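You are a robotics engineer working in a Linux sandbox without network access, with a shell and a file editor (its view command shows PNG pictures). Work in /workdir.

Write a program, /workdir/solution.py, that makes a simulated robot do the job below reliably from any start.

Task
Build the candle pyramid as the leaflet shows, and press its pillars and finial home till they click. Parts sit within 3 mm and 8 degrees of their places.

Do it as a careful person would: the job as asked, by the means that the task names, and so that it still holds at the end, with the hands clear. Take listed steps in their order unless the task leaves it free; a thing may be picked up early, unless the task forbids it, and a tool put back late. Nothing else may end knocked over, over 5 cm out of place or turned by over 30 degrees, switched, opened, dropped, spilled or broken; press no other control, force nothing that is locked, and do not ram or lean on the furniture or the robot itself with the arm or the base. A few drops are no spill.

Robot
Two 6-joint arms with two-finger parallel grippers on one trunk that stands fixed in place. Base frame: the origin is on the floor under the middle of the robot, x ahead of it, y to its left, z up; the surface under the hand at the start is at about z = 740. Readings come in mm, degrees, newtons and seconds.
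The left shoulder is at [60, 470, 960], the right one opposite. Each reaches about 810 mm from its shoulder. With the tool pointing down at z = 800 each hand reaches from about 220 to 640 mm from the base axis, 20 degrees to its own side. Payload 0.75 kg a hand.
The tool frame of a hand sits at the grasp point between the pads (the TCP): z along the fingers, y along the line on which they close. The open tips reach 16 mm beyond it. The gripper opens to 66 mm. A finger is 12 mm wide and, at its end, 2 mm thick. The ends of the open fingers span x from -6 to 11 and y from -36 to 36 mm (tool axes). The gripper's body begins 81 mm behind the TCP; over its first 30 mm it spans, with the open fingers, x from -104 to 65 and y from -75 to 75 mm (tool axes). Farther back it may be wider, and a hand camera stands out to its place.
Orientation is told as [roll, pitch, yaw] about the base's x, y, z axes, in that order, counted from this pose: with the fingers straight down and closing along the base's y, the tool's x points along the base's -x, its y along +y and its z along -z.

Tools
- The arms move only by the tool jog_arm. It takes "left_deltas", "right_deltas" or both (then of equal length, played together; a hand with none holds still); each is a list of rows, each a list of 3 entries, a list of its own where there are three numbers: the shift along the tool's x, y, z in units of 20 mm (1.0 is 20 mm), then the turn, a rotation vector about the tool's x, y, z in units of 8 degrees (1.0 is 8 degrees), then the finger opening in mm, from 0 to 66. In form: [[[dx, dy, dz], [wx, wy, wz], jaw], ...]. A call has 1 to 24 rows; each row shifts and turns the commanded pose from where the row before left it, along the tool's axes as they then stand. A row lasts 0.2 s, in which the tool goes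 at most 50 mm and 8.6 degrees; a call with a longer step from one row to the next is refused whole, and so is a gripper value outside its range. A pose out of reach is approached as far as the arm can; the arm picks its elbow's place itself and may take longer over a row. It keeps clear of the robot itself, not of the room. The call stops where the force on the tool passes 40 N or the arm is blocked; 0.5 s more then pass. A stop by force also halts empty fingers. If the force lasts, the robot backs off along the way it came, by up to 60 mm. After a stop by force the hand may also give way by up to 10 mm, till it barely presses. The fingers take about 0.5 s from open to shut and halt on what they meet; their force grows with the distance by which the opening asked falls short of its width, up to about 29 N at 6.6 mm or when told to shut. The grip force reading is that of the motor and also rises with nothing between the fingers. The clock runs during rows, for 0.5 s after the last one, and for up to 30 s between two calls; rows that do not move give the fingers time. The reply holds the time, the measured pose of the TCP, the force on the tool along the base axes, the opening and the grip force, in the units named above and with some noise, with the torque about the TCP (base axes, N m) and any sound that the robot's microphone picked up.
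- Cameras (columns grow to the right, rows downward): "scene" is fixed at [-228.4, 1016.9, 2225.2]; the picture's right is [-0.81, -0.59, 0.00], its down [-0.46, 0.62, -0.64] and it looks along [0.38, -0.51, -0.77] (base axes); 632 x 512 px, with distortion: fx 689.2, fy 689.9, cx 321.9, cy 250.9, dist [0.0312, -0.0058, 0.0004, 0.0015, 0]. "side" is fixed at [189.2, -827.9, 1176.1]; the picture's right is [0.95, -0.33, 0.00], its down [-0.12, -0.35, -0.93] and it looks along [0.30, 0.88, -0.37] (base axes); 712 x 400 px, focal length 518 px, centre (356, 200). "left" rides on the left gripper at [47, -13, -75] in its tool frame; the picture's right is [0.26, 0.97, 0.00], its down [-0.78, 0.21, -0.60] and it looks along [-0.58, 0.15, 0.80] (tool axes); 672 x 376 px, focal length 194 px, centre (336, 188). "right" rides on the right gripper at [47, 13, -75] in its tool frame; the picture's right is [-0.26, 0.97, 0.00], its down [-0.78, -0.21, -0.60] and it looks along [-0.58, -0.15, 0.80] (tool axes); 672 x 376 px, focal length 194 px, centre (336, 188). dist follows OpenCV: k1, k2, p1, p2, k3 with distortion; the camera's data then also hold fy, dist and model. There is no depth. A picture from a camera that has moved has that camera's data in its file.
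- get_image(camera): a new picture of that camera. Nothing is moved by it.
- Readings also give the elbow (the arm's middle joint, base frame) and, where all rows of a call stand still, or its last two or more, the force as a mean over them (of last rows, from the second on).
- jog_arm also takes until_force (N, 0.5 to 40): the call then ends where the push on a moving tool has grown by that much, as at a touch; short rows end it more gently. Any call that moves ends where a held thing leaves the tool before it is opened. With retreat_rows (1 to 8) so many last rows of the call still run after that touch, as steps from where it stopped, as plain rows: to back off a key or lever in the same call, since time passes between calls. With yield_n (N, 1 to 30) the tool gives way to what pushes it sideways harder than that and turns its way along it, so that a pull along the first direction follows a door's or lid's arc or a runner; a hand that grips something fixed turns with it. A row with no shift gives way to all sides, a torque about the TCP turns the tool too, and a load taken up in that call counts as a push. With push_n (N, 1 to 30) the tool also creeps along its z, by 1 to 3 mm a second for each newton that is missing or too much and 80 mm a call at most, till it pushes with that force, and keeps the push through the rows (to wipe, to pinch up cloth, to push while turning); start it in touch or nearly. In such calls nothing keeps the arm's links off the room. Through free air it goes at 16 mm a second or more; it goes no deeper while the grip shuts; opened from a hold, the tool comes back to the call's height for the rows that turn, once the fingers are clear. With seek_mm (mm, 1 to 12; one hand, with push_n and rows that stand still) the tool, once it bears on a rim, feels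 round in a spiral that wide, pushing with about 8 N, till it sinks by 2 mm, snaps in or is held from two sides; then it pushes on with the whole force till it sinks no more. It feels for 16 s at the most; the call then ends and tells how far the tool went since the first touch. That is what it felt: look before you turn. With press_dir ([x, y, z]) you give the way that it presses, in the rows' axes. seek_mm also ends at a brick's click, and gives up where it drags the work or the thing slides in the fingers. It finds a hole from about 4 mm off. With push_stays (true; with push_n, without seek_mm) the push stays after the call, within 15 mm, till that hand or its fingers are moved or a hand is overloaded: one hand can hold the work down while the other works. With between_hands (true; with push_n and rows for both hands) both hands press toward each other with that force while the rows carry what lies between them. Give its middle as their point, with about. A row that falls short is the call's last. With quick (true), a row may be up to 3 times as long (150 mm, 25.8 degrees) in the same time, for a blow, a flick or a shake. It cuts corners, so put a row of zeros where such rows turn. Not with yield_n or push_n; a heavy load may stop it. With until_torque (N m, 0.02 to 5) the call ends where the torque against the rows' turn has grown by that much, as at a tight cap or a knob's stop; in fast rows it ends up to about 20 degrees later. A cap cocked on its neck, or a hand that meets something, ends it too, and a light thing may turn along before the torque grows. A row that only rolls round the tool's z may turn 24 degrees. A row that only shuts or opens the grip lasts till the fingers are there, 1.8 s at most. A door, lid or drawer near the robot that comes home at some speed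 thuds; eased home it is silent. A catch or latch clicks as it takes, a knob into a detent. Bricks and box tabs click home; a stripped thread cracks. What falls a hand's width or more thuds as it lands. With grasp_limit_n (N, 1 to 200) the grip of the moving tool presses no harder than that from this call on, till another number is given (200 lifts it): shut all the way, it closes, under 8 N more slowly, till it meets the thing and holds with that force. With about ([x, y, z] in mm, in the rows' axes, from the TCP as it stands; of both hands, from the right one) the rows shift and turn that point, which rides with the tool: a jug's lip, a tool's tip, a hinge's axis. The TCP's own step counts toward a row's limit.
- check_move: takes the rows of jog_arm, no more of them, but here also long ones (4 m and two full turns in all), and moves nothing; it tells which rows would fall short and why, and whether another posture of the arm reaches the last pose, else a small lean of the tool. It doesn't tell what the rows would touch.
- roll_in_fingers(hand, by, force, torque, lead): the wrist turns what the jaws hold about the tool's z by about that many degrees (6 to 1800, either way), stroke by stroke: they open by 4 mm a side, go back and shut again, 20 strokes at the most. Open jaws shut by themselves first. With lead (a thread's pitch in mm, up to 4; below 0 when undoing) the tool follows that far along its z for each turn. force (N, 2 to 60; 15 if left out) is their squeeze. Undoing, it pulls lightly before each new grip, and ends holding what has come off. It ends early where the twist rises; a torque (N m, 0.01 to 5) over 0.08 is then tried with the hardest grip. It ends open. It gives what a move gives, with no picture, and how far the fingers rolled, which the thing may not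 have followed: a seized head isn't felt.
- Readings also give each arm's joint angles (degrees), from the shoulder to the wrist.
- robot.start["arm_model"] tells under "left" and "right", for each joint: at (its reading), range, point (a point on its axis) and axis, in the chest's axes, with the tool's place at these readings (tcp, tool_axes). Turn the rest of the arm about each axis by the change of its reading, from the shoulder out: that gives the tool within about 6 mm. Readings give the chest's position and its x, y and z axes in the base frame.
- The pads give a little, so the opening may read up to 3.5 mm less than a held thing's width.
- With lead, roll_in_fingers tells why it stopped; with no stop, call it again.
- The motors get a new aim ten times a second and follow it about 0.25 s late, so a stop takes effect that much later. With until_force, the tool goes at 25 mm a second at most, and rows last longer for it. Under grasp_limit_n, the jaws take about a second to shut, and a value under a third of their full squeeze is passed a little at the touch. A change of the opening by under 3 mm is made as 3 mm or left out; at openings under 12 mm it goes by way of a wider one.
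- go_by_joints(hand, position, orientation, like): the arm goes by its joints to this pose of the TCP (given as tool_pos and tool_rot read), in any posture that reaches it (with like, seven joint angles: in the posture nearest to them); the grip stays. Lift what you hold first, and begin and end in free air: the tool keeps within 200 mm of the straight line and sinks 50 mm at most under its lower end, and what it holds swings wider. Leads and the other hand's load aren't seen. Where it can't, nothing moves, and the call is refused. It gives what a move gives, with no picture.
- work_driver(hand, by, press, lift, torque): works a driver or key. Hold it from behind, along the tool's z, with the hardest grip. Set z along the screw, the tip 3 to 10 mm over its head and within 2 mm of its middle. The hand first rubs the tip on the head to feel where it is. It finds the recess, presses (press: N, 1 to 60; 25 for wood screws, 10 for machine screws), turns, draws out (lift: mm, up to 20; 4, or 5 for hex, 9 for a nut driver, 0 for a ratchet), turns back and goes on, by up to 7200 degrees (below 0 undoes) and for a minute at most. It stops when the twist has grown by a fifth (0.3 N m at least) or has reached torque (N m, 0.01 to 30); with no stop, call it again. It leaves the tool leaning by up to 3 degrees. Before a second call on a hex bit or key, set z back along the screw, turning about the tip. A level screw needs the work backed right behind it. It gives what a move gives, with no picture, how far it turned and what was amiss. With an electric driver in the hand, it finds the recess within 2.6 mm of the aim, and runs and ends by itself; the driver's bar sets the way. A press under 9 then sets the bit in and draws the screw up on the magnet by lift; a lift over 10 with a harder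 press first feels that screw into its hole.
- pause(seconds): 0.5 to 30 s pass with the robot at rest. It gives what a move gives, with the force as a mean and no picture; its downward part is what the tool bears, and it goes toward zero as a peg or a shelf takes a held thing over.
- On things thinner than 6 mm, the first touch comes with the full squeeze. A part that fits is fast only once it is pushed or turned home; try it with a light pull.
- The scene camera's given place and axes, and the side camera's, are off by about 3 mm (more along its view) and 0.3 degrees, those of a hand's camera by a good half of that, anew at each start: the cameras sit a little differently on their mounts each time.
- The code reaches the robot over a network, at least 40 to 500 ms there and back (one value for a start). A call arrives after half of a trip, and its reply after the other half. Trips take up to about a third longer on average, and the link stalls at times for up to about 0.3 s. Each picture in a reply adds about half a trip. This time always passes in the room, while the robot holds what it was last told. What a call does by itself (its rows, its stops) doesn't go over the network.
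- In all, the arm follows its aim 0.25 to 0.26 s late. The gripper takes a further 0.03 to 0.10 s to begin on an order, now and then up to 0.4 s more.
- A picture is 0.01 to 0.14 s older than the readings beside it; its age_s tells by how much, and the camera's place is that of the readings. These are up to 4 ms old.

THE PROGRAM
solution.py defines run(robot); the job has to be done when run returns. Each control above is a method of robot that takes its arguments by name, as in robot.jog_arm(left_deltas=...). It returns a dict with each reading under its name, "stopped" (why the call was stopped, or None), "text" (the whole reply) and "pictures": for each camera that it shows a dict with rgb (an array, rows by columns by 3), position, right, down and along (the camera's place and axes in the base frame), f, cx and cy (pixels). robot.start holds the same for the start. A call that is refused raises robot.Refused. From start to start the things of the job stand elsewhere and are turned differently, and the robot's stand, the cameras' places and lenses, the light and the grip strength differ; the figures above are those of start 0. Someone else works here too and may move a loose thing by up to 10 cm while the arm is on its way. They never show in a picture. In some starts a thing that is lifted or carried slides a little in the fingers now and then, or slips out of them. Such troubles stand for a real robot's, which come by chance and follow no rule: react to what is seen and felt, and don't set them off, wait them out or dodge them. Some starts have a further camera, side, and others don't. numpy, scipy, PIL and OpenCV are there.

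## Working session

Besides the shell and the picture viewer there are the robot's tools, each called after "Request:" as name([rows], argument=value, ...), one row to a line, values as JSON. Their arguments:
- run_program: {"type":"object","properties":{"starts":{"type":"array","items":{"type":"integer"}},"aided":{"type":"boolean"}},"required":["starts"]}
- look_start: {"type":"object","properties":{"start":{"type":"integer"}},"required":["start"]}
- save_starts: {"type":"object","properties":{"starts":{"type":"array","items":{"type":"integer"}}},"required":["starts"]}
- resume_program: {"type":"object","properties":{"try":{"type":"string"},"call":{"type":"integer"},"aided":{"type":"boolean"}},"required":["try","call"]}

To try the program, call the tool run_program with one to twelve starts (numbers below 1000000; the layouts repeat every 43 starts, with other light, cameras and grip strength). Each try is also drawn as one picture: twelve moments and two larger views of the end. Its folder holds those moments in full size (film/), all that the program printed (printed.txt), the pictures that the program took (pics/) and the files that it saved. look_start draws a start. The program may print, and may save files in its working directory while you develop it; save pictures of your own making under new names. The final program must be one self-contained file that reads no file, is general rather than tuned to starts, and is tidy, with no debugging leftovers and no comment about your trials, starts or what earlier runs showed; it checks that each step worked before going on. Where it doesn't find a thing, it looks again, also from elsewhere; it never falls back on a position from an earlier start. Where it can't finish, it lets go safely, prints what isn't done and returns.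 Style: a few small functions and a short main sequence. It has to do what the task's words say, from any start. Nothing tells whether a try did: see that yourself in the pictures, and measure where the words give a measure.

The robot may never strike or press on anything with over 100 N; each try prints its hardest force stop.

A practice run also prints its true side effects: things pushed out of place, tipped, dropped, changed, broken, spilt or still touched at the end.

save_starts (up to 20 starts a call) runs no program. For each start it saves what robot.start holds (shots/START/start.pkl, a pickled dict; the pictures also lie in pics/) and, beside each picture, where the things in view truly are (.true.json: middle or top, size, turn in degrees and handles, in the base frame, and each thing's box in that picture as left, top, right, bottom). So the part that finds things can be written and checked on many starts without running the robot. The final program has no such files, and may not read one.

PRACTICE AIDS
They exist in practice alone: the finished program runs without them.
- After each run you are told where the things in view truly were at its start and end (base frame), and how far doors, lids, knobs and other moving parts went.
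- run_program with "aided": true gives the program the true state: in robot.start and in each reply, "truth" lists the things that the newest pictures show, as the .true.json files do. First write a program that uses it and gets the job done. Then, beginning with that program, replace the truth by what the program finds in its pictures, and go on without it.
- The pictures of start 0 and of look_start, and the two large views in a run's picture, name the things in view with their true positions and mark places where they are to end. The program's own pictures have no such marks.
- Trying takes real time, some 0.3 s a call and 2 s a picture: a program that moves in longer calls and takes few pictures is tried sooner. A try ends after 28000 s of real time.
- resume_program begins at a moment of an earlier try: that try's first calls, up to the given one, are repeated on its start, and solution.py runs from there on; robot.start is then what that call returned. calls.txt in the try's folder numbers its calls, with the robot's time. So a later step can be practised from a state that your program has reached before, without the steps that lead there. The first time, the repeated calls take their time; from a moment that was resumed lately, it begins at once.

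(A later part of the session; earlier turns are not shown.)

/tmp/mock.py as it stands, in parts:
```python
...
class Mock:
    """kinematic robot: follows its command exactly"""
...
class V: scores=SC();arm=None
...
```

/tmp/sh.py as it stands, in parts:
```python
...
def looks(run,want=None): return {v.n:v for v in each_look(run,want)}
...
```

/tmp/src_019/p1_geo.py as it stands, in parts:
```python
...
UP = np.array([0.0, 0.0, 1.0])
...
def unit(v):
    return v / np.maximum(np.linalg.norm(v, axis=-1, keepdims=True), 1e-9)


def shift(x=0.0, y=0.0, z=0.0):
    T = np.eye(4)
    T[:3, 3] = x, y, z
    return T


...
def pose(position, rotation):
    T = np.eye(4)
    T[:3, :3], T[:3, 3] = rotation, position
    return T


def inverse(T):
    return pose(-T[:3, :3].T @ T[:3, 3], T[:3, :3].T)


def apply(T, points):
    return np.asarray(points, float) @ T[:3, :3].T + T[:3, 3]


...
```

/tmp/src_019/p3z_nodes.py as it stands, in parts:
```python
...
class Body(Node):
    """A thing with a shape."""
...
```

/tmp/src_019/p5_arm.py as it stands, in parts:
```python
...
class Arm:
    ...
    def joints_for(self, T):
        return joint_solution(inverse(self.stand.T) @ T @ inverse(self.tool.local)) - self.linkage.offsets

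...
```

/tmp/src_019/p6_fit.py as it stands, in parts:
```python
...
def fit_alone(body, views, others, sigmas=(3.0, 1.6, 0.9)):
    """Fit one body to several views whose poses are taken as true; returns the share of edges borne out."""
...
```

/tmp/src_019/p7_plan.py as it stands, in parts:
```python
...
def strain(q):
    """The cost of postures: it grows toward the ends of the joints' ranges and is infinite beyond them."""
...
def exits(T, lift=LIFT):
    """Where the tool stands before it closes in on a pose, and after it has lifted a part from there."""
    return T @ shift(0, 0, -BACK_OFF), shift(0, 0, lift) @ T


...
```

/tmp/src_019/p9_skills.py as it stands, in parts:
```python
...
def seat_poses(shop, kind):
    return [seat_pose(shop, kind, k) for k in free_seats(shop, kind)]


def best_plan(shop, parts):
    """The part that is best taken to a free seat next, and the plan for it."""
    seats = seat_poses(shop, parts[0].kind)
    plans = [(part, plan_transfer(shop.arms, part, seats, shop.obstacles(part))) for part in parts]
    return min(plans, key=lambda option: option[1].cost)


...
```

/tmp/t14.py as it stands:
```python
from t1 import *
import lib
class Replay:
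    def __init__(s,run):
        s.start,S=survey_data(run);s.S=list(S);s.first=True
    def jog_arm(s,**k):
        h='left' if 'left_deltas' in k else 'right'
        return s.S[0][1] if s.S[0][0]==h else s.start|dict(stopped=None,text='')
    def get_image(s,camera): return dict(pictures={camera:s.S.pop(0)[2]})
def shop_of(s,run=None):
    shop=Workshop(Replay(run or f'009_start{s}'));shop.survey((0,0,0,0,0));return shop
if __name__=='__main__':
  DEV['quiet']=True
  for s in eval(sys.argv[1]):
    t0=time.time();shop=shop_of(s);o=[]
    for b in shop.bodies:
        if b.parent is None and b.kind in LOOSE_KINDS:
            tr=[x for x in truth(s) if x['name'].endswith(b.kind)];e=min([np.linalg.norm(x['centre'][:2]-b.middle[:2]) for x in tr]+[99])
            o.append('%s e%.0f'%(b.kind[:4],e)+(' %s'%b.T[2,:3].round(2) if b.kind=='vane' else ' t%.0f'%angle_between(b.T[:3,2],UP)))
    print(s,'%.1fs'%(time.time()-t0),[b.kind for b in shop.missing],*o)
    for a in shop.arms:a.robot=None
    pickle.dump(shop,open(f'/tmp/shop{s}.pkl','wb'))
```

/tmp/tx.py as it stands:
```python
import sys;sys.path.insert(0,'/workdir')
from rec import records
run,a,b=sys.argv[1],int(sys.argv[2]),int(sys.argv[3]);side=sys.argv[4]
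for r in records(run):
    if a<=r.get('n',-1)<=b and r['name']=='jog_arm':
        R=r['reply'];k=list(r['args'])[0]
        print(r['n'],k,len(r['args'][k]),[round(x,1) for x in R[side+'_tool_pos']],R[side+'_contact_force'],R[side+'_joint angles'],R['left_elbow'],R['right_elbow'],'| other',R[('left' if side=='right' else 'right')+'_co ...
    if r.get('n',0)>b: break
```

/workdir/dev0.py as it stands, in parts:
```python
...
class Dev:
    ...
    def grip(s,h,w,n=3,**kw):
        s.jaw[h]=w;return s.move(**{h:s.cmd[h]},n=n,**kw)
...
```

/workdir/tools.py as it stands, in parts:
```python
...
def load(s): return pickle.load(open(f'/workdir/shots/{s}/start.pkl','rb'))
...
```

```bash
cd /workdir; W=130 /tmp/lg 019 401 560 690 "moved?.*[0-9] \[\|at \[" | head -90
```

```text
560 at [0. 0. 3.2] [-0.26 -1.18 0.69 -0.36 0.28 -0.24] [-0.2 0.4 -1.1]
561 at [0. 0. 3.2] [-0.66 -0.52 -0.73 -0.17 0.22 -0.22] [2.4 -3.7 0.9]
562 at [0. -0. -4.] [-1.16 -0.17 -3.9 0.02 0.49 0.03] [0.1 0. 1.7]
563 at [0. -0. -8.5] [-1.37 -0.42 -1.08 -0.08 0.52 0.03] [3.9 -5.8 0.6]
564 at [0. -0. -17.5] [-0.8 -1.29 3.03 -0.45 0.31 -0.05] [-1.5 0.3 9.1]
567 left (153, 0.42) True
567 SITS vane [-0.1 0.09 0.41 1.27]
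567 STEP finial 1
567 stand up inf None
567 handier finial 4 of 27 2.75 14.6
569 doubted ('finial', 101, 0.01)
569 near finial (101, 0.00) [8.06 8.25 -27.02 -0.05 -0.22 0.31]
569 twin finial 0.0 0.0 -0.0
569 moved? finial 99.0 0.01 -> 0.01 [-1.08 -2.01 -0.29 -0.79 0.49 0.45]
569 TROUBLE finial 1 it isn't where it was
571 doubted ('finial', 42, 0.0)
573 doubted ('finial', 34, 0.0)
575 doubted ('vane', 185, 0.21)
575 twin finial 0.51 0.36 -0.48
575 found finial [508. 193. 748.] [1. 0.02 -0.02]
575 STEP finial 1
575 stand up inf None
575 handier finial 4 of 27 3.38 10.6
577 near finial (93, 0.32) [5.16 -9.98 -31.5 -0.52 0.48 0.49]
577 twin finial 0.52 0.21 -1.18
577 moved? finial 93.0 0.33 -> 0.32 [0.17 -0.13 -0.78 -1.01 0.97 -0.08]
579 near finial (107, 0.26) [2. -5.95 -12.24 -0.52 -0.52 -0.05]
579 moved? finial 109.0 0.27 -> 0.29 [0.19 0.16 -0.12 -1.65 -0.98 0.35]
579 TROUBLE finial 1 it isn't where it was
587 twin finial 0.55 0.43 -0.23
587 found finial [508. 194. 748.] [1. 0.02 0.05]
587 STEP finial 1
587 stand up 9.73 ('left', array([0., -0., 31.]), array([-0.88, -0.25, -0.41]))
587 handier finial 4 of 27 6.21 10.6
589 near finial (96, 0.32) [-2.06 -7.31 -30.5 -0.45 -0.87 0.94]
589 twin finial 0.51 0.23 -1.01
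589 moved? finial 97.0 0.32 -> 0.3 [0.13 0.06 0.09 -0.16 -1.14 0.33]
591 near finial (109, 0.24) [-0.17 -3.87 -13.7 -0.65 -0.95 0.37]
591 moved? finial 106.0 0.25 -> 0.27 [-0.02 -0.01 0.05 -1.74 -0.94 0.2]
591 TROUBLE finial 1 it isn't where it was
599 twin finial 0.56 0.42 -0.4
599 found finial [508. 194. 748.] [1. -0.01 0.06]
599 STEP finial 1
599 stand up 9.59 ('left', array([0., 0., 31.]), array([-0.88, -0.23, -0.41]))
599 handier finial 4 of 27 8.81 10.6
601 near finial (97, 0.30) [-2.68 -6.78 -31.48 0.37 -0.49 0.54]
601 twin finial 0.53 0.16 -1.23
601 moved? finial 95.0 0.31 -> 0.34 [0.12 0.14 0.47 0.83 -2.43 0.45]
603 near finial (107, 0.24) [-0.5 -4.72 -12.89 0.31 -1.1 -0.18]
603 moved? finial 109.0 0.24 -> 0.26 [-0.04 0.16 -0.11 1.97 -0.8 0.13]
603 TROUBLE finial 1 it isn't where it was
611 twin finial 0.54 0.41 -0.3
611 found finial [508. 195. 749.] [1. 0.02 0.08]
611 STEP finial 1
611 stand up 6.85 ('left', array([-0., 0., 31.]), array([-0.64, -0.18, -0.74]))
613 astray [0.29 0.31 -0.25 -1.43 0.08 2.02]
614 doubted ('snowman', 26, 0.16)
614 near finial (89, 0.31) [25.99 -8.08 -26.09 0.71 -1.23 1.12]
614 twin finial 0.54 0.26 -1.0
614 moved? finial 90.0 0.31 -> 0.32 [0.91 -0.39 -0.69 -2.81 -2.16 0.99]
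616 doubted ('candle', 53, 0.1)
616 near finial (107, 0.28) [11.96 -3.61 -11.13 0.19 -0.8 0.51]
616 moved? finial 103.0 0.29 -> 0.3 [1.13 -0.29 -0.35 -0.79 -3.48 1.65]
617 close [-2.27 -4.53 3.05 0.47 0.07 -0.24]
618 close [-3.55 -5.78 0.96 0.96 -0.39 -0.41]
619 close [-3.47 -5.53 1.08 0.84 -0.51 -1.26]
620 TROUBLE finial 1 the fingers are held up
622 STEP finial 1
622 stand up 12.59 ('left', array([-0., 0., 31.]), array([-0.88, -0.25, -0.41]))
622 handier finial 4 of 27 11.38 10.6
622 handier finial 27 of 27 9.62 15.6
625 near finial (91, 0.33) [-1.71 -7.89 -29.89 -0.73 -0.59 0.]
625 twin finial 0.55 0.21 -1.26
625 moved? finial 90.0 0.33 -> 0.36 [0.28 0.05 0.07 -2.06 -1.46 0.38]
627 near finial (99, 0.33) [-0.26 -7.01 -12.25 -0.75 -1.03 -0.26]
627 moved? finial 96.0 0.33 -> 0.33 [0.2 0.18 0.18 -1.01 -1.76 0.4]
628 close [-1.43 -5.03 3.96 0.09 -0.66 1.5]
629 close [-1.34 -4.95 3.92 0.19 -0.64 1.6]
630 close [-0.31 -4.15 4.19 0.18 -0.52 1.67]
631 width 14.3 15.6
633 moved? finial 71.0 0.38 -> 0.45 [-0.55 0.17 0.78 -1.19 2. -0.15]
633 held (70, 0.37) [-1.77 0.24 -1.42 -0.03 -2.73 -0.83] 14.3 None
633 carry 3 [-21. 23. 129. 31. 36. 137.]
636 moved? finial 68.0 0.4 -> 0.45 [-0.31 -0.45 -0.2 0.29 -0.73 0.78]
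636 held (69, 0.39) [-0.31 -0.15 -0.03 1.21 -0.49 -0.03] 14.3 None
639 >> stopped in row 1 (left hand): the force on the tool passed its limit at 50 N (the readings are from after the stop); the co
639 TROUBLE finial 1 stopped in row 1 (left hand): the force on the tool passed its limit at 50 N (the readings are from after the
641 astray [0.31 0.94 0.43 -0.05 0.11 0.15]
641 STEP finial 1
641 stand up 1.69 ('left', array([-0., 0., 31.]), array([-0.74, 0.01, -0.67]))
```

```bash
cd /workdir; grep -h -o ">> stopped in row [0-9]* ([a-z]* hand): the force on the tool passed its limit at [0-9]* N" runs/*/out.txt | wc -l; grep -o ">> stopped in row [0-9]* ([a-z]* hand): the force on the tool passed its limit at [0-9]* N" runs/*/out.txt | sed 's/runs.//;s/.out.txt.*row/ row/;s/: the.*at//' | tr '\n' ';'; echo; python3 /tmp/tx.py 019_start401 634 641 left | cut -c1-170; python3 /tmp/tx.py 019_start422 519 524 left | cut -c1-170;  W=130 /tmp/lg 019 422 510 540 "moved?.*[0-9] \[\|at \[" | head -40
```

```text
23
015_start269 row 1 (left hand) 40 N;015_start276 row 4 (right hand) 40 N;015_start278 row 5 (left hand) 45 N;015_start285 row 4 (right hand) 44 N;015_start293 row 3 (left hand) 44 N;015_start293 row 2 (left hand) 43 N;015_start295 row 8 (left hand) 40 N;016_start35 row 2 (left hand) 45 N;016_start35 row 2 (left hand) 48 N;016_start35 row 2 (left hand) 44 N;016_start35 row 2 (left hand) 48 N;016_start35 row 2 (left hand) 46 N;017_start12 row 2 (left hand) 40 N;018_start305 row 2 (left hand) 58 N;018_start309 row 6 (left hand) 47 N;018_start321 row 8 (left hand) 42 N;018_start326 row 1 (left hand) 40 N;018_start330 row 2 (right hand) 48 N;018_start35 row 2 (left hand) 46 N;019_start401 row 1 (left hand) 50 N;019_start410 row 5 (left hand) 43 N;019_start410 row 5 (left hand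) 40 N;019_start422 row 3 (left hand) 47 N;
634 left_deltas 24 [413.1, 415.9, 767.4] [1.9, 0.0, 10.3] [18.7, 26.5, 0.0, 118.1, -27.9, 41.6, -140.1] [237.1, 410.0, 1201.9] [-33.0, -456.1, 1251.0] | other [0.4, 0.0, 
635 left_deltas 1 [413.0, 415.8, 767.0] [4.5, -1.9, 26.8] [18.8, 25.7, 0.0, 119.9, -30.0, 38.7, -141.2] [233.9, 410.9, 1203.9] [-33.0, -456.1, 1251.0] | other [0.1, 0.4, 
637 left_deltas 6 [366.6, 416.7, 764.4] [2.0, -0.7, -1.1] [20.4, 21.6, 0.0, 128.9, -29.5, 35.3, -138.6] [214.9, 412.1, 1217.0] [-33.0, -456.1, 1251.0] | other [-0.5, -0.1
638 left_deltas 4 [365.1, 418.5, 759.0] [-5.9, -0.6, 28.8] [20.5, 22.5, 0.0, 129.3, -31.0, 34.6, -137.6] [218.8, 411.0, 1214.0] [-33.0, -456.1, 1251.0] | other [-0.6, -0.
639 left_deltas 2 [365.3, 424.7, 761.6] [0.9, -0.6, 1.0] [19.5, 22.1, 0.0, 129.4, -31.1, 35.1, -138.5] [218.0, 414.1, 1216.1] [-33.0, -456.1, 1251.0] | other [0.4, -0.3, 
640 left_deltas 2 [365.3, 425.4, 761.5] [-3.1, 0.7, 7.2] [19.4, 22.1, 0.0, 129.4, -31.1, 35.1, -138.6] [219.0, 413.9, 1215.8] [-33.0, -456.1, 1251.0] | other [0.6, 0.3, -
641 left_deltas 4 [369.0, 412.3, 801.4] [-0.2, 0.3, -3.3] [21.5, 15.3, 0.0, 128.4, -26.9, 41.2, -141.8] [187.1, 420.0, 1234.0] [-33.0, -456.1, 1251.0] | other [-0.5, -1.2
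519 left_deltas 13 [314.2, 396.2, 789.4] [0.2, -0.4, 1.8] [15.4, 15.1, 0.0, 130.9, 1.4, 45.3, 5.7] [191.1, 434.0, 1233.8] [-21.0, -453.2, 1254.1] | other [0.4, -0.8, -0.6
521 left_deltas 2 [309.4, 397.9, 769.3] [1.0, -0.7, 1.9] [15.4, 18.3, 0.0, 132.2, 1.5, 40.9, 5.4] [205.1, 430.0, 1226.0] [-21.0, -453.2, 1254.1] | other [-0.6, 0.9, 0.3] 
523 left_deltas 3 [308.8, 397.5, 766.3] [-1.6, 1.5, 5.4] [15.0, 18.7, 0.0, 132.6, 2.3, 39.7, 3.5] [206.9, 431.0, 1225.2] [-21.0, -453.2, 1254.1] | other [0.5, -0.7, 0.1] 
524 left_deltas 2 [308.1, 398.2, 766.4] [-0.6, -0.6, -1.5] [15.0, 18.6, 0.0, 132.5, 2.3, 40.0, 3.5] [206.9, 431.0, 1225.2] [-21.0, -453.2, 1254.1] | other [1.0, -0.8, 0.1
510 at [0. 0. 4.] [-1.13 2.39 -1.02 0.49 0.31 0.02] [-0.5 1.5 -0.3]
511 held (73, 0.49) [0.03 0.01 0.06 0.03 0.06 -0.06] 3.8 (200, 0.62)
512 at [0. 0. 3.6] [0.16 -0.27 0.28 -0.15 -0.21 -0.12] [-3.3 3.5 -0.1]
513 at [0. 0. -4.] [0.22 -0.37 1.4 -0.62 -0.1 0.11] [0.7 -1.6 1.9]
514 at [0. 0. -8.5] [0.06 -0.96 0.5 -0.45 -0.42 -0.23] [1.5 0. 2.2]
515 at [0. 0. -17.5] [1.76 -0.46 2.2 -0.64 -0.42 0.06] [0.9 -1.4 6.5]
518 left (134, 0.49) True
518 SITS vane [-0.16 0.13 0.3 1.54]
518 STEP vane 6
518 PASS 250 inf None
518 PLAN vane left 10.77 [9.5 0.8 13.8] [0. 0.45 -0.89] [-15. 32. 114. -3. 64. -4.]
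518 PASS 1586 8.28 ('left', 10, array([-0., 0., -9.]), array([-0.22, 0.02, -0.97]), 3)
520 near vane (216, 0.63) [-8.18 2.1 -35.27 0.03 0.6 -0.04]
520 twin vane 0.67 0.5 -1.61
522 near vane (198, 0.53) [-3.49 0.44 -15.43 -0.05 0.62 0.14]
523 >> stopped in row 3 (left hand): the force on the tool passed its limit at 47 N (the readings are from after the stop); the co
523 TROUBLE vane 6 stopped in row 3 (left hand): the force on the tool passed its limit at 47 N (the readings are from after the s
525 astray [-0.17 0.87 -0.62 0.12 0.55 0.04]
525 STEP vane 6
525 PASS 250 inf None
525 PLAN vane left 13.27 [9.5 0.8 13.8] [0. 0.45 -0.89] [-15. 32. 114. -3. 64. -4.]
525 PASS 1586 8.1 ('left', 19, array([15. , -0. , 9.4]), array([0.15, 0.43, -0.89]), 3)
527 near vane (242, 0.38) [5.16 15.53 -32.88 0.3 0.4 -0.]
527 twin vane 0.73 0.57 -1.6
527 moved? vane 242.0 0.38 -> 0.62 YES [0.94 0.38 -1.04 -1.89 6.68 0.03]
529 near vane (264, 0.62) [-1.77 8.46 -18.16 0.76 0.33 0.33]
530 close [-0.3 -1.54 2.1 0.21 0.29 0.26]
531 close [-0.29 -1.47 2.01 0.35 0.19 0.17]
532 close [-0.29 -1.38 2.01 0.35 0.19 0.17]
533 width 11.6 19
535 doubted ('vane', 149, 0.15)
535 moved? vane 141.0 0.15 -> 0.14 [3.42 -2.25 -4.84 3.16 9.68 0.79]
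535 moved? vane 141.0 0.15 -> 0.14 [3.42 -2.25 -4.84 3.16 9.68 0.79]
535 moved? vane 156.0 0.15 -> 0.19 [3.45 -2.48 -6.56 3.41 18.78 -2.27]
535 moved? vane 157.0 0.15 -> 0.18 [0.05 -0.68 3.16 4.07 -12.34 3.77]
535 moved? vane 145.0 0.15 -> 0.19 [1.87 -0.88 -0.47 1.42 22.85 -2.5]
535 moved? vane 169.0 0.15 -> 0.18 [-0.17 0.59 8.2 4.92 -29.85 16.86]
535 moved? vane 186.0 0.15 -> 0.09 [0.66 -3.1 -2.17 18.55 6.46 -3.79]
535 moved? vane 122.0 0.15 -> 0.18 [-0.17 8.7 8. -29.87 10.84 -6.13]
535 moved? vane 139.0 0.15 -> 0.17 [2.08 -0.86 1.94 -0.99 18.22 -3.43]
```

```bash
cd /tmp; export OMP_NUM_THREADS=1 OPENBLAS_NUM_THREADS=1; cat > ck.py <<'EOF'
from mock import *
def ckshop(run,s,n):
    shop=pickle.load(open(f'/workdir/runs/{run}_start{s}/ck{n}.pkl','rb'));M=Mock(shop)
    for a in shop.arms:a.robot=M
    def look(arm): M.t+=.7;return V()
    shop.look=look
    return shop,M
EOF
cat > t62.py <<'EOF'
from ck import *
for s,n in ((405,641),(405,663),(409,726)):
    shop,M=ckshop('019',s,n)
    vanes=[v for v in shop.all('vane') if v.seat is None]
    v,plan=best_plan(shop,vanes);print(s,n,plan.cost,plan.arm.side,shop.one('base').T[:2,3])
    for T in seat_poses(shop,'vane'):
        tool=T@plan.grip.T
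        print('   ',plan.arm.joints_for(tool).round(),plan.arm.joints_for(shift(0,0,35)@tool).round(),strain(plan.arm.joints_for(np.array([tool,*exits(tool,35)]))).round(1))
EOF
python3 t62.py; grep -c "carry" /workdir/runs/01[89]*/out.txt | tr '\n' ' ' | sed 's/.workdir.runs.//g;s/.out.txt//g'
```

```text
405 641 6.735828630220289 left [468.87   2.71]
    [-45.  63.  12.  -4. 109. -45.] [-45.  60.  12.  -4. 112. -45.] [inf inf inf]
    [ -48.   49.   36.   -1.   89. -166.] [ -48.   53.   21.   -1.  100. -166.] [3.  3.6 4.4]
    [-53.  63.  12.   6. 108.  70.] [-53.  60.  12.   6. 111.  71.] [inf inf inf]
405 663 6.798770954117409 left [469.51   1.96]
    [-45.  63.  12.  -4. 109. -45.] [-45.  60.  12.  -4. 112. -45.] [inf inf inf]
    [ -48.   49.   36.   -1.   89. -166.] [ -48.   53.   21.   -1.  100. -166.] [3.  3.7 4.4]
    [-53.  63.  12.   6. 108.  70.] [-53.  60.  12.   6. 111.  71.] [inf inf inf]
409 726 4.9428950427226495 left [469.12  22.73]
    [-42.  63.  11.  -9. 109. -78.] [-42.  60.  11.  -9. 112. -78.] [inf inf inf]
    [ -44.   52.   31.   -7.   95. -138.] [ -44.   58.   11.   -7.  108. -139.] [1.4 inf inf]
    [-49.  47.  39.  -1.  90. 157.] [-49.  50.  27.  -1.  99. 158.] [2.  2.5 2.9]
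    [-52.  62.  11.   3. 108.  96.] [-52.  59.  11.   3. 111.  96.] [inf inf inf]
    [-50.  63.  11.   1. 112.  37.] [-50.  61.  11.   1. 114.  38.] [inf inf inf]
018_start12:15 018_start14:8 018_start18:6 018_start3:10 018_start305:11 018_start309:16 018_start318:14 018_start321:13 018_start326:15 018_start330:12 018_start35:9 018_start9:11 019_start389:21 019_start396:31 019_start398:21 019_start401:22 019_start405:23 019_start409:22 019_start410:25 019_start414:21 019_start417:21 019_start422:22 019_start424:18 019_start428:21 
```

```bash
cd /workdir; for f in runs/01[5-9]_*/out.txt; do awk -v f=$f '/  width/{w=substr($1,2)+2} /moved\? (left|right) board/{n=substr($1,2)+0; if(n==w) {s=f; sub(/runs./,"",s); sub(/.out.txt/,"",s); $2=$3=""; print s,$0}}' $f; done | sed 's/  */ /g;s/moved? //;s/\[ /[/g' | awk '$6<0.36' | cut -c1-120; grep -c "came along" runs/01[5-9]_*/out.txt | grep -v ":0"
```

```text
015_start278 [467 left board 1356.0 0.13 -> 0.59 YES [2.85 -0.6 -0.01 -0. -0. -0.59]
015_start278 [581 left board 279.0 0.04 -> 0.29 [8.92 10.36 0.01 0. -0. -2.14]
015_start278 [596 left board 301.0 0.02 -> 0.31 [11.85 10.68 0.01 0. -0. -0.2 ]
015_start278 [611 left board 247.0 0.17 -> 0.79 YES [5.87 0.65 0. 0. 0. -1.59]
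015_start289 [524 left board 1379.0 0.23 -> 0.44 YES [0.42 -0.48 0.01 0. 0. -0.68]
017_start272 [235 left board 1366.0 0.03 -> 0.06 [11.25 16.5 0.01 0. 0. -1.27]
018_start318 [397 left board 652.0 0.35 -> 0.71 YES [-1.13 1.3 0. 0. -0. 0.25]
018_start326 [352 left board 494.0 0.29 -> 0.72 YES [2.73 -1.78 -0. 0. 0. -0.79]
018_start9 [224 left board 835.0 0.33 -> 0.71 YES [-0.88 1.22 0. -0. -0. 0.06]
019_start389 [478 left board 959.0 0.23 -> 0.64 YES [2.75 0.1 -0. 0. 0. -0.69]
019_start405 [593 left board 978.0 0.22 -> 0.63 YES [2.5 -0.8 -0. -0. 0. -0.57]
019_start410 [444 left board 1351.0 0.31 -> 0.63 YES [1.43 -0.6 0.01 0.01 0. -0.38]
019_start410 [538 left board 876.0 0.15 -> 0.41 YES [9.97 0.66 0. -0. -0. 1.14]
runs/015_start278/out.txt:2
runs/017_start272/out.txt:1
```

```bash
cd /workdir; sed -n '1,150p' src/p6_fit.py | grep -n "def \|^[A-Z]" ; sed -n '/^def refine/,/^class Sweep/p' src/p6_fit.py; sed -n '/^def best_fit/,$p' src/p6_fit.py; sed -n '/^class Belief/,$p' src/p3z_nodes.py
```

```text
3:def shape_errors(body, points, eye, camera):
22:def normal_equations(J, miss, trust, sigma, errors):
30:def usable_edges(view, bodies, wanted):
39:def refine(belief, view, camera, bodies, wanted):
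72:def matches(view, bodies, wanted, sigma=0.8):
82:def fit_alone(body, views, others, sigmas=(3.0, 1.6, 0.9)):
101:SUPPORTS = {"left board": 8.0, "right board": 8.0, "base": DISC}
102:CELL, LEVEL = 4.0, 7.0
103:SEARCH_AREA = (200, 740, -660, 640)
104:RESTS = {
111:PERIODS = {"base": 180, "turntable": 120, "hub": 60}
112:TWINS = {"vane": shift(0, 0, 21) @ turn("x", 180), "finial": shift(0, 0, 44) @ turn("x", 180),
114:GOOD_FIT = 0.45
115:SQUARED = ("left board", "right board", "leaflet")
118:def floor_heights(bodies, xy):
129:def resting_poses(kind, step=10):
144:    def __init__(self, views, bodies, area=SEARCH_AREA, levels=9):
def refine(belief, view, camera, bodies, wanted):
    """Correct all estimated poses till the wanted bodies' edges match the view."""
    total, H = np.zeros(len(belief.P)), 0 * belief.P
    for shrink in (1.0, 0.45, 0.2, 0.09, 0.04):
        view.T = camera.T
        edges = usable_edges(view, bodies, wanted)
        sigma, groups = np.zeros(len(edges.uv)), []
        for i in np.unique(edges.body):
            body, rows = bodies[i], edges.body == i
            G = belief.sensitivity(body, body.middle) - belief.sensitivity(camera, body.middle)
            J = edges.jacobian(view, body.middle)[rows]
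            sigma[rows] = np.clip(1.3 * shrink * np.sqrt((J @ (G @ belief.P @ G.T) * J).sum(1).mean()), 0.8, 16)
            groups.append((rows, G, J, shape_errors(body, edges.points[rows], view.T[:3, 3], camera)))
        if not groups:
            return
        offset, strength = edges.evidence(view, np.maximum(sigma / 3, 1))
        step = np.zeros(len(total))
        for narrow in (1.0, 0.8, 0.65, 0.5):
            H, g = 0 * belief.P, 0 * total
            for rows, G, J, errors in groups:
                width = np.maximum(narrow * sigma[rows], 0.7)
                miss, trust = soft_match(offset[rows], strength[rows], J @ (G @ step), width)
                A, b = normal_equations(J, miss, trust, width, errors)
                H, g = H + G.T @ A @ G, g + G.T @ b
            step += np.linalg.solve(np.eye(len(g)) + belief.P @ H, belief.P @ g - total - step)
        belief.correct(step)
        total += step
        if sigma.max() < 1.2 and shrink < 1:
            break
    P = np.linalg.solve(np.eye(len(H)) + belief.P @ H, belief.P)
    belief.P, view.T = (P + P.T) / 2, camera.T


def matches(view, bodies, wanted, sigma=0.8):
    """For each wanted body: how many edge points should be visible, and the share that the view bears out."""
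    edges = usable_edges(view, bodies, wanted)
    if not len(edges.uv):
        return {body: (0, 0.0) for body in wanted}
    trust = soft_match(*edges.evidence(view), np.zeros(len(edges.uv)), sigma)[1]
    rows = {body: edges.body == bodies.index(body) for body in wanted}
    return {body: (own.sum(), trust[own].sum() / max(own.sum(), 1)) for body, own in rows.items()}


def fit_alone(body, views, others, sigmas=(3.0, 1.6, 0.9)):
    """Fit one body to several views whose poses are taken as true; returns the share of edges borne out."""
    prior = np.diag(1 / np.array([3, 3, 1.5, 5, 5, 7]) ** 2)
    for sigma in sigmas:
        edges = [(Edges(view, [body] + others + view.hand, [0]), view) for view in views]
        parts = [(*e.evidence(view), e.jacobian(view, body.middle)) for e, view in edges if len(e.uv)]
        if not parts:
            return 0.0
        offset, strength, J = (np.concatenate(column) for column in zip(*parts))
        step = np.zeros(6)
        for width in np.geomspace(sigma, max(sigma / 2, 0.7), 5):
            miss, trust = soft_match(offset, strength, J @ step, width)
            step += np.linalg.solve((J.T * trust) @ J + prior, (J.T * trust) @ miss - prior @ step)
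        body.local = nudged(body.local @ shift(*body.shape.middle), step) @ shift(*-body.shape.middle)
    return trust.sum() / (len(trust) + 10)


# ---------------------------------------------------------------- searching the table

SUPPORTS = {"left board": 8.0, "right board": 8.0, "base": DISC}
CELL, LEVEL = 4.0, 7.0
SEARCH_AREA = (200, 740, -660, 640)
RESTS = {
    "base": [UP], "left board": [UP], "right board": [UP], "leaflet": [UP],
    "turntable": [UP, (0.38, 0, 0.92)], "hub": [UP, (0.25, 0, 0.97)], "yoke": [UP],
    "fir": [UP, (1, 0, -0.14)], "toadstool": [UP, (1, 0, 0.21)], "snowman": [UP, (1, 0, -0.1)],
    "finial": [UP, (1, 0, 0)], "candle": [UP, (1, 0, 0)], "pillar": [(1, 0, 0)], "spindle": [(1, 0, 0.09)],
    "vane": [(0.16, 0.99, 0), (0, 0.83, -0.55), (0.16, -0.99, 0.02), (0, -0.9, 0.4), (-0.12, -0.68, 0.72)],
}
PERIODS = {"base": 180, "turntable": 120, "hub": 60}
TWINS = {"vane": shift(0, 0, 21) @ turn("x", 180), "finial": shift(0, 0, 44) @ turn("x", 180),
         "candle": shift(0, 0, 67) @ turn("x", 180), "pillar": shift(0, 0, 127) @ turn("x", 180)}
GOOD_FIT = 0.45
SQUARED = ("left board", "right board", "leaflet")


def floor_heights(bodies, xy):
    """The height of the table, a board or the base's disc at these places."""
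    heights = np.full(len(xy), TABLE_Z)
    for body in bodies:
        if body.kind in SUPPORTS:
            T, (normals, offsets) = body.T, body.shape.planes[0]
            over = ((xy - T[:2, 3]) @ T[:2, :2] @ normals[2:, :2].T < offsets[2:]).all(1)
            heights[over] = TABLE_Z + SUPPORTS[body.kind]
    return heights


def resting_poses(kind, step=10):
    """The poses in which a thing may rest on the plane z = 0, with its middle over the origin."""
    shape, poses = SHAPES[kind], []
    for up in RESTS[kind]:
        T = pose(np.zeros(3), Rotation.align_vectors([UP], [up])[0].as_matrix())
        T = shift(*-apply(T, shape.middle)[:2], -apply(T, shape.vertices)[:, 2].min()) @ T
        upright = np.array_equal(up, UP)
        yaws = range(-15, 16, 3) if kind in SQUARED else [0] if upright and kind != "yoke" else range(0, 360, step)
        poses += [turn("z", yaw) @ T for yaw in yaws]
    return poses


class Sweep:
def best_fit(kind, guesses, views, others):
    """Fit each guessed pose to the views; returns the best body and its score."""
    best = (None, -1.0)
    for T in guesses:
        body = Body(kind, T)
        chosen = best_views(views, body.middle, 4)
        score = fit_alone(body, chosen, others)
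        if kind in PERIODS:
            body.local = body.local @ turn("z", best_yaw(body, chosen))
            score = fit_alone(body, chosen, others)
        score = math.sqrt(score * max(colour_share(body, chosen, others), 0))
        if kind not in SQUARED and apply(body.T, body.shape.vertices)[:, 2].min() < TABLE_Z - 8:
            score = 0.0
        best = max(best, (body, score), key=lambda fit: fit[1])
    return best


def better_twin(body, score, views, others, margin=0.0):
    """A fitted body and its score, or the same the other way round where the views favour that."""
    twin, twin_score = best_fit(body.kind, [body.T @ TWINS[body.kind]], views, others)
    chosen = best_views(views, body.middle, 4)
    gain = twin_score - score + colour_share(twin, chosen, others, body) - colour_share(body, chosen, others, twin)
    log("  twin", body.kind, round(score, 2), round(twin_score, 2), round(gain, 2))  #dev
    return (twin, twin_score) if gain > margin else (body, score)
class Belief:
    """The joint uncertainty of all estimated poses: the covariance of a Kalman filter."""

    def __init__(self):
        self.nodes, self.P = [], np.zeros((0, 0))

    def reset(self, node, sigma, frame=None):
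        """Forget what is known of a node's pose on its parent, but for these spreads."""
        if node not in self.nodes:
            node.slot = slice(len(self.P), len(self.P) + 6)
            self.nodes.append(node)
            self.P = np.pad(self.P, (0, 6))
        self.P[node.slot] = self.P[:, node.slot] = 0
        self.loosen(node, sigma, frame)
        return node

    def loosen(self, node, sigma, frame=None):
        """Add uncertainty (mm and degrees) along and about the axes of a frame, by default the node's own."""
        A = np.eye(6)
        if frame is not None:
            relative = inverse(node.T) @ frame
            A = lever(-relative[:3, 3]) @ np.kron(np.eye(2), relative[:3, :3])
        self.P[node.slot, node.slot] += A * np.square(sigma) @ A.T

    def attach(self, body, parent, T, sigma, frame=None):
        body.parent, body.local = parent, inverse(parent.T) @ T if parent else T
        return self.reset(body, sigma, frame)

    def fade(self, node, kept, sigma):
        """Let a node's pose drift back toward its parent's, keeping this share of the difference."""
        node.local = nudged(np.eye(4), kept * step_between(np.eye(4), node.local))
        self.P[node.slot] *= kept
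        self.P[:, node.slot] *= kept
        self.loosen(node, np.multiply(sigma, math.sqrt(1 - kept ** 2)))

    def sensitivity(self, node, point):
        """The node's step about a point per unit of each unknown."""
        G = np.zeros((6, len(self.P)))
        for link in node.lineage():
            if link.slot:
                G[:, link.slot] = lever(point - link.T[:3, 3]) @ link.spread()
        return G

    def correct(self, step):
        for node in self.nodes:
            node.correct(step[node.slot])

    def measure(self, row, miss, sigma):
        """Correct the belief by one measured value, which changes with the unknowns as this row tells."""
        gain = self.P @ row / (row @ self.P @ row + sigma ** 2)
        self.P -= np.outer(gain, row @ self.P)
        self.correct(gain * miss)

    def save(self):
        return self.P.copy(), [vars(node).copy() for node in self.nodes]

    def restore(self, saved):
        self.P = saved[0].copy()
        for node, fields in zip(self.nodes, saved[1]):
            vars(node).update(fields)
```

```bash
cd /tmp; export OMP_NUM_THREADS=1 OPENBLAS_NUM_THREADS=1; cat > t63.py <<'EOF'
from sh import *
from lib import *
cases=[('015',278,467),('015',278,581),('015',278,596),('015',278,611),('015',289,524),('017',272,235),('018',326,352),('019',389,478),('019',405,593),('019',410,538),('019',410,515),('019',410,444)]
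for run,s,n in cases:
    v=looks(f'{run}_start{s}',{n})[n];v.hand=[]
    board=[b for b in v.bodies if b.kind=='left board'][0]
    fing=[b for b in v.bodies if b.kind=='finger'][0]
    others=[b for b in v.bodies if b is not board]
    at=fing.T[:3,3];out=[]
    for h,tilt in ((0,0),(30,0),(30,1),(15,1)):
        t0=time.time()
        away=unit((board.middle-at)*[1,1,0]);axis=np.cross(UP,away)
        p=np.r_[at[:2],748]
        T=shift(*p+UP*h)@pose(np.zeros(3),Rotation.from_rotvec(axis*tilt*h/270).as_matrix())@shift(*-p)@board.T
        b=Body('left board',T);fit_alone(b,[v],others,(8,5,3));sc=fit_alone(b,[v],others)
        out.append('%.2f h%.0f'%(sc,-apply(inverse(b.T),p)[2]))
    print(run,s,n,out,'%.2f'%(time.time()-t0))
EOF
python3 t63.py
```

```text
Traceback (most recent call last):
  File "/tmp/t63.py", line 5, in <module>
    v=looks(f'{run}_start{s}',{n})[n];v.hand=[]
      ~~~~~~~~~~~~~~~~~~~~~~~~~~~~^^^
KeyError: 467
```

```bash
cd /tmp; export OMP_NUM_THREADS=1 OPENBLAS_NUM_THREADS=1; sed -i "s|v=looks(f'{run}_start{s}',{n})\[n\];v.hand=\[\]|v=looks(f'/workdir/runs/{run}_start{s}',{n}).get(n)\n    if not v: print('no',run,s);continue\n    v.hand=[]|" t63.py; cat /workdir/rec.py | head -20; python3 t63.py
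```

```text
import pickle,time,os,sys
class Rec:
    """records every call to log.pk"""
    def __init__(s,robot):
        s.robot=robot;s.start=robot.start;s.Refused=robot.Refused;s.part=0;s.f=open('log00.pk','wb');s.n=0;s.t=robot.start.get('t',0);s.t0=time.time();s.put(dict(name='start',reply=dict(robot.start)))
        s.out=open('out.txt','w')
    def put(s,x):
        if s.f.tell()>15e6: s.f.close();s.part+=1;s.f=open('log%02d.pk'%s.part,'wb')
        pickle.dump(x,s.f);s.f.flush()
    def pr(s,*a): print('[%d %.0f %.0f]'%(s.n,s.t,time.time()-s.t0),*a,file=s.out,flush=True)
    def note(s,**k): s.put(dict(name='note',n=s.n,**k))
    def __getattr__(s,name):
        def call(**k):
            try: r=getattr(s.robot,name)(**k)
            except s.Refused as e:
                s.pr('REFUSED',name,e);s.put(dict(name=name,args=k,refused=str(e)));raise
            s.n+=1;s.t=r.get('t',s.t);s.put(dict(name=name,args=k,reply=dict(r),n=s.n))
            x=[l for l in r['text'].split('\n') if not l.startswith(('left_','right_','chest','t:','left joints','right joints','stops so far'))]
            if name!='get_image' and (x or r['stopped']): s.pr('>>',r['stopped'],*x)
            return r
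no 015 278
no 015 278
no 015 278
no 015 278
no 015 289
no 017 272
no 018 326
no 019 389
no 019 405
no 019 410
no 019 410
no 019 410
```

```bash
cd /tmp; export OMP_NUM_THREADS=1 OPENBLAS_NUM_THREADS=1; sed -n '20,40p' /workdir/rec.py; sed -i "s|/workdir/runs/{run}_start|runs/{run}_start|" t63.py; cd /workdir; python3 /tmp/t63.py
```

```text
            return r
        return call
def records(run):
    import glob
    for name in sorted(glob.glob(f'/workdir/runs/{run}/log*.pk')):
        f=open(name,'rb')
        while 1:
            try: yield pickle.load(f)
            except (EOFError,pickle.UnpicklingError): break
no 015 278
no 015 278
no 015 278
no 015 278
no 015 289
no 017 272
no 018 326
no 019 389
no 019 405
no 019 410
no 019 410
no 019 410
```

```bash
cd /tmp; export OMP_NUM_THREADS=1 OPENBLAS_NUM_THREADS=1; sed -i "s|runs/{run}_start|{run}_start|" t63.py; python3 /tmp/t63.py; df -h /workdir | tail -1; du -sh /workdir/runs
```

```text
no 015 278
no 015 278
no 015 278
no 015 278
no 015 289
017 272 235 ['0.06 h2', '0.43 h26', '0.43 h26', '0.10 h15'] 0.43
018 326 352 ['0.70 h0', '0.40 h19', '0.55 h16', '0.70 h0'] 0.10
019 389 478 ['0.66 h-0', '0.34 h25', '0.28 h26', '0.45 h8'] 0.14
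019 405 593 ['0.61 h-0', '0.29 h23', '0.28 h21', '0.40 h10'] 0.14
019 410 538 ['0.37 h-5', '0.46 h35', '0.59 h30', '0.49 h28'] 0.14
019 410 515 ['0.61 h0', '0.33 h18', '0.33 h18', '0.33 h18'] 0.15
019 410 444 ['0.70 h1', '0.11 h32', '0.17 h33', '0.55 h6'] 0.11
/dev/vda        252G   12G   70G  15% /
9.2G	/workdir/runs
```

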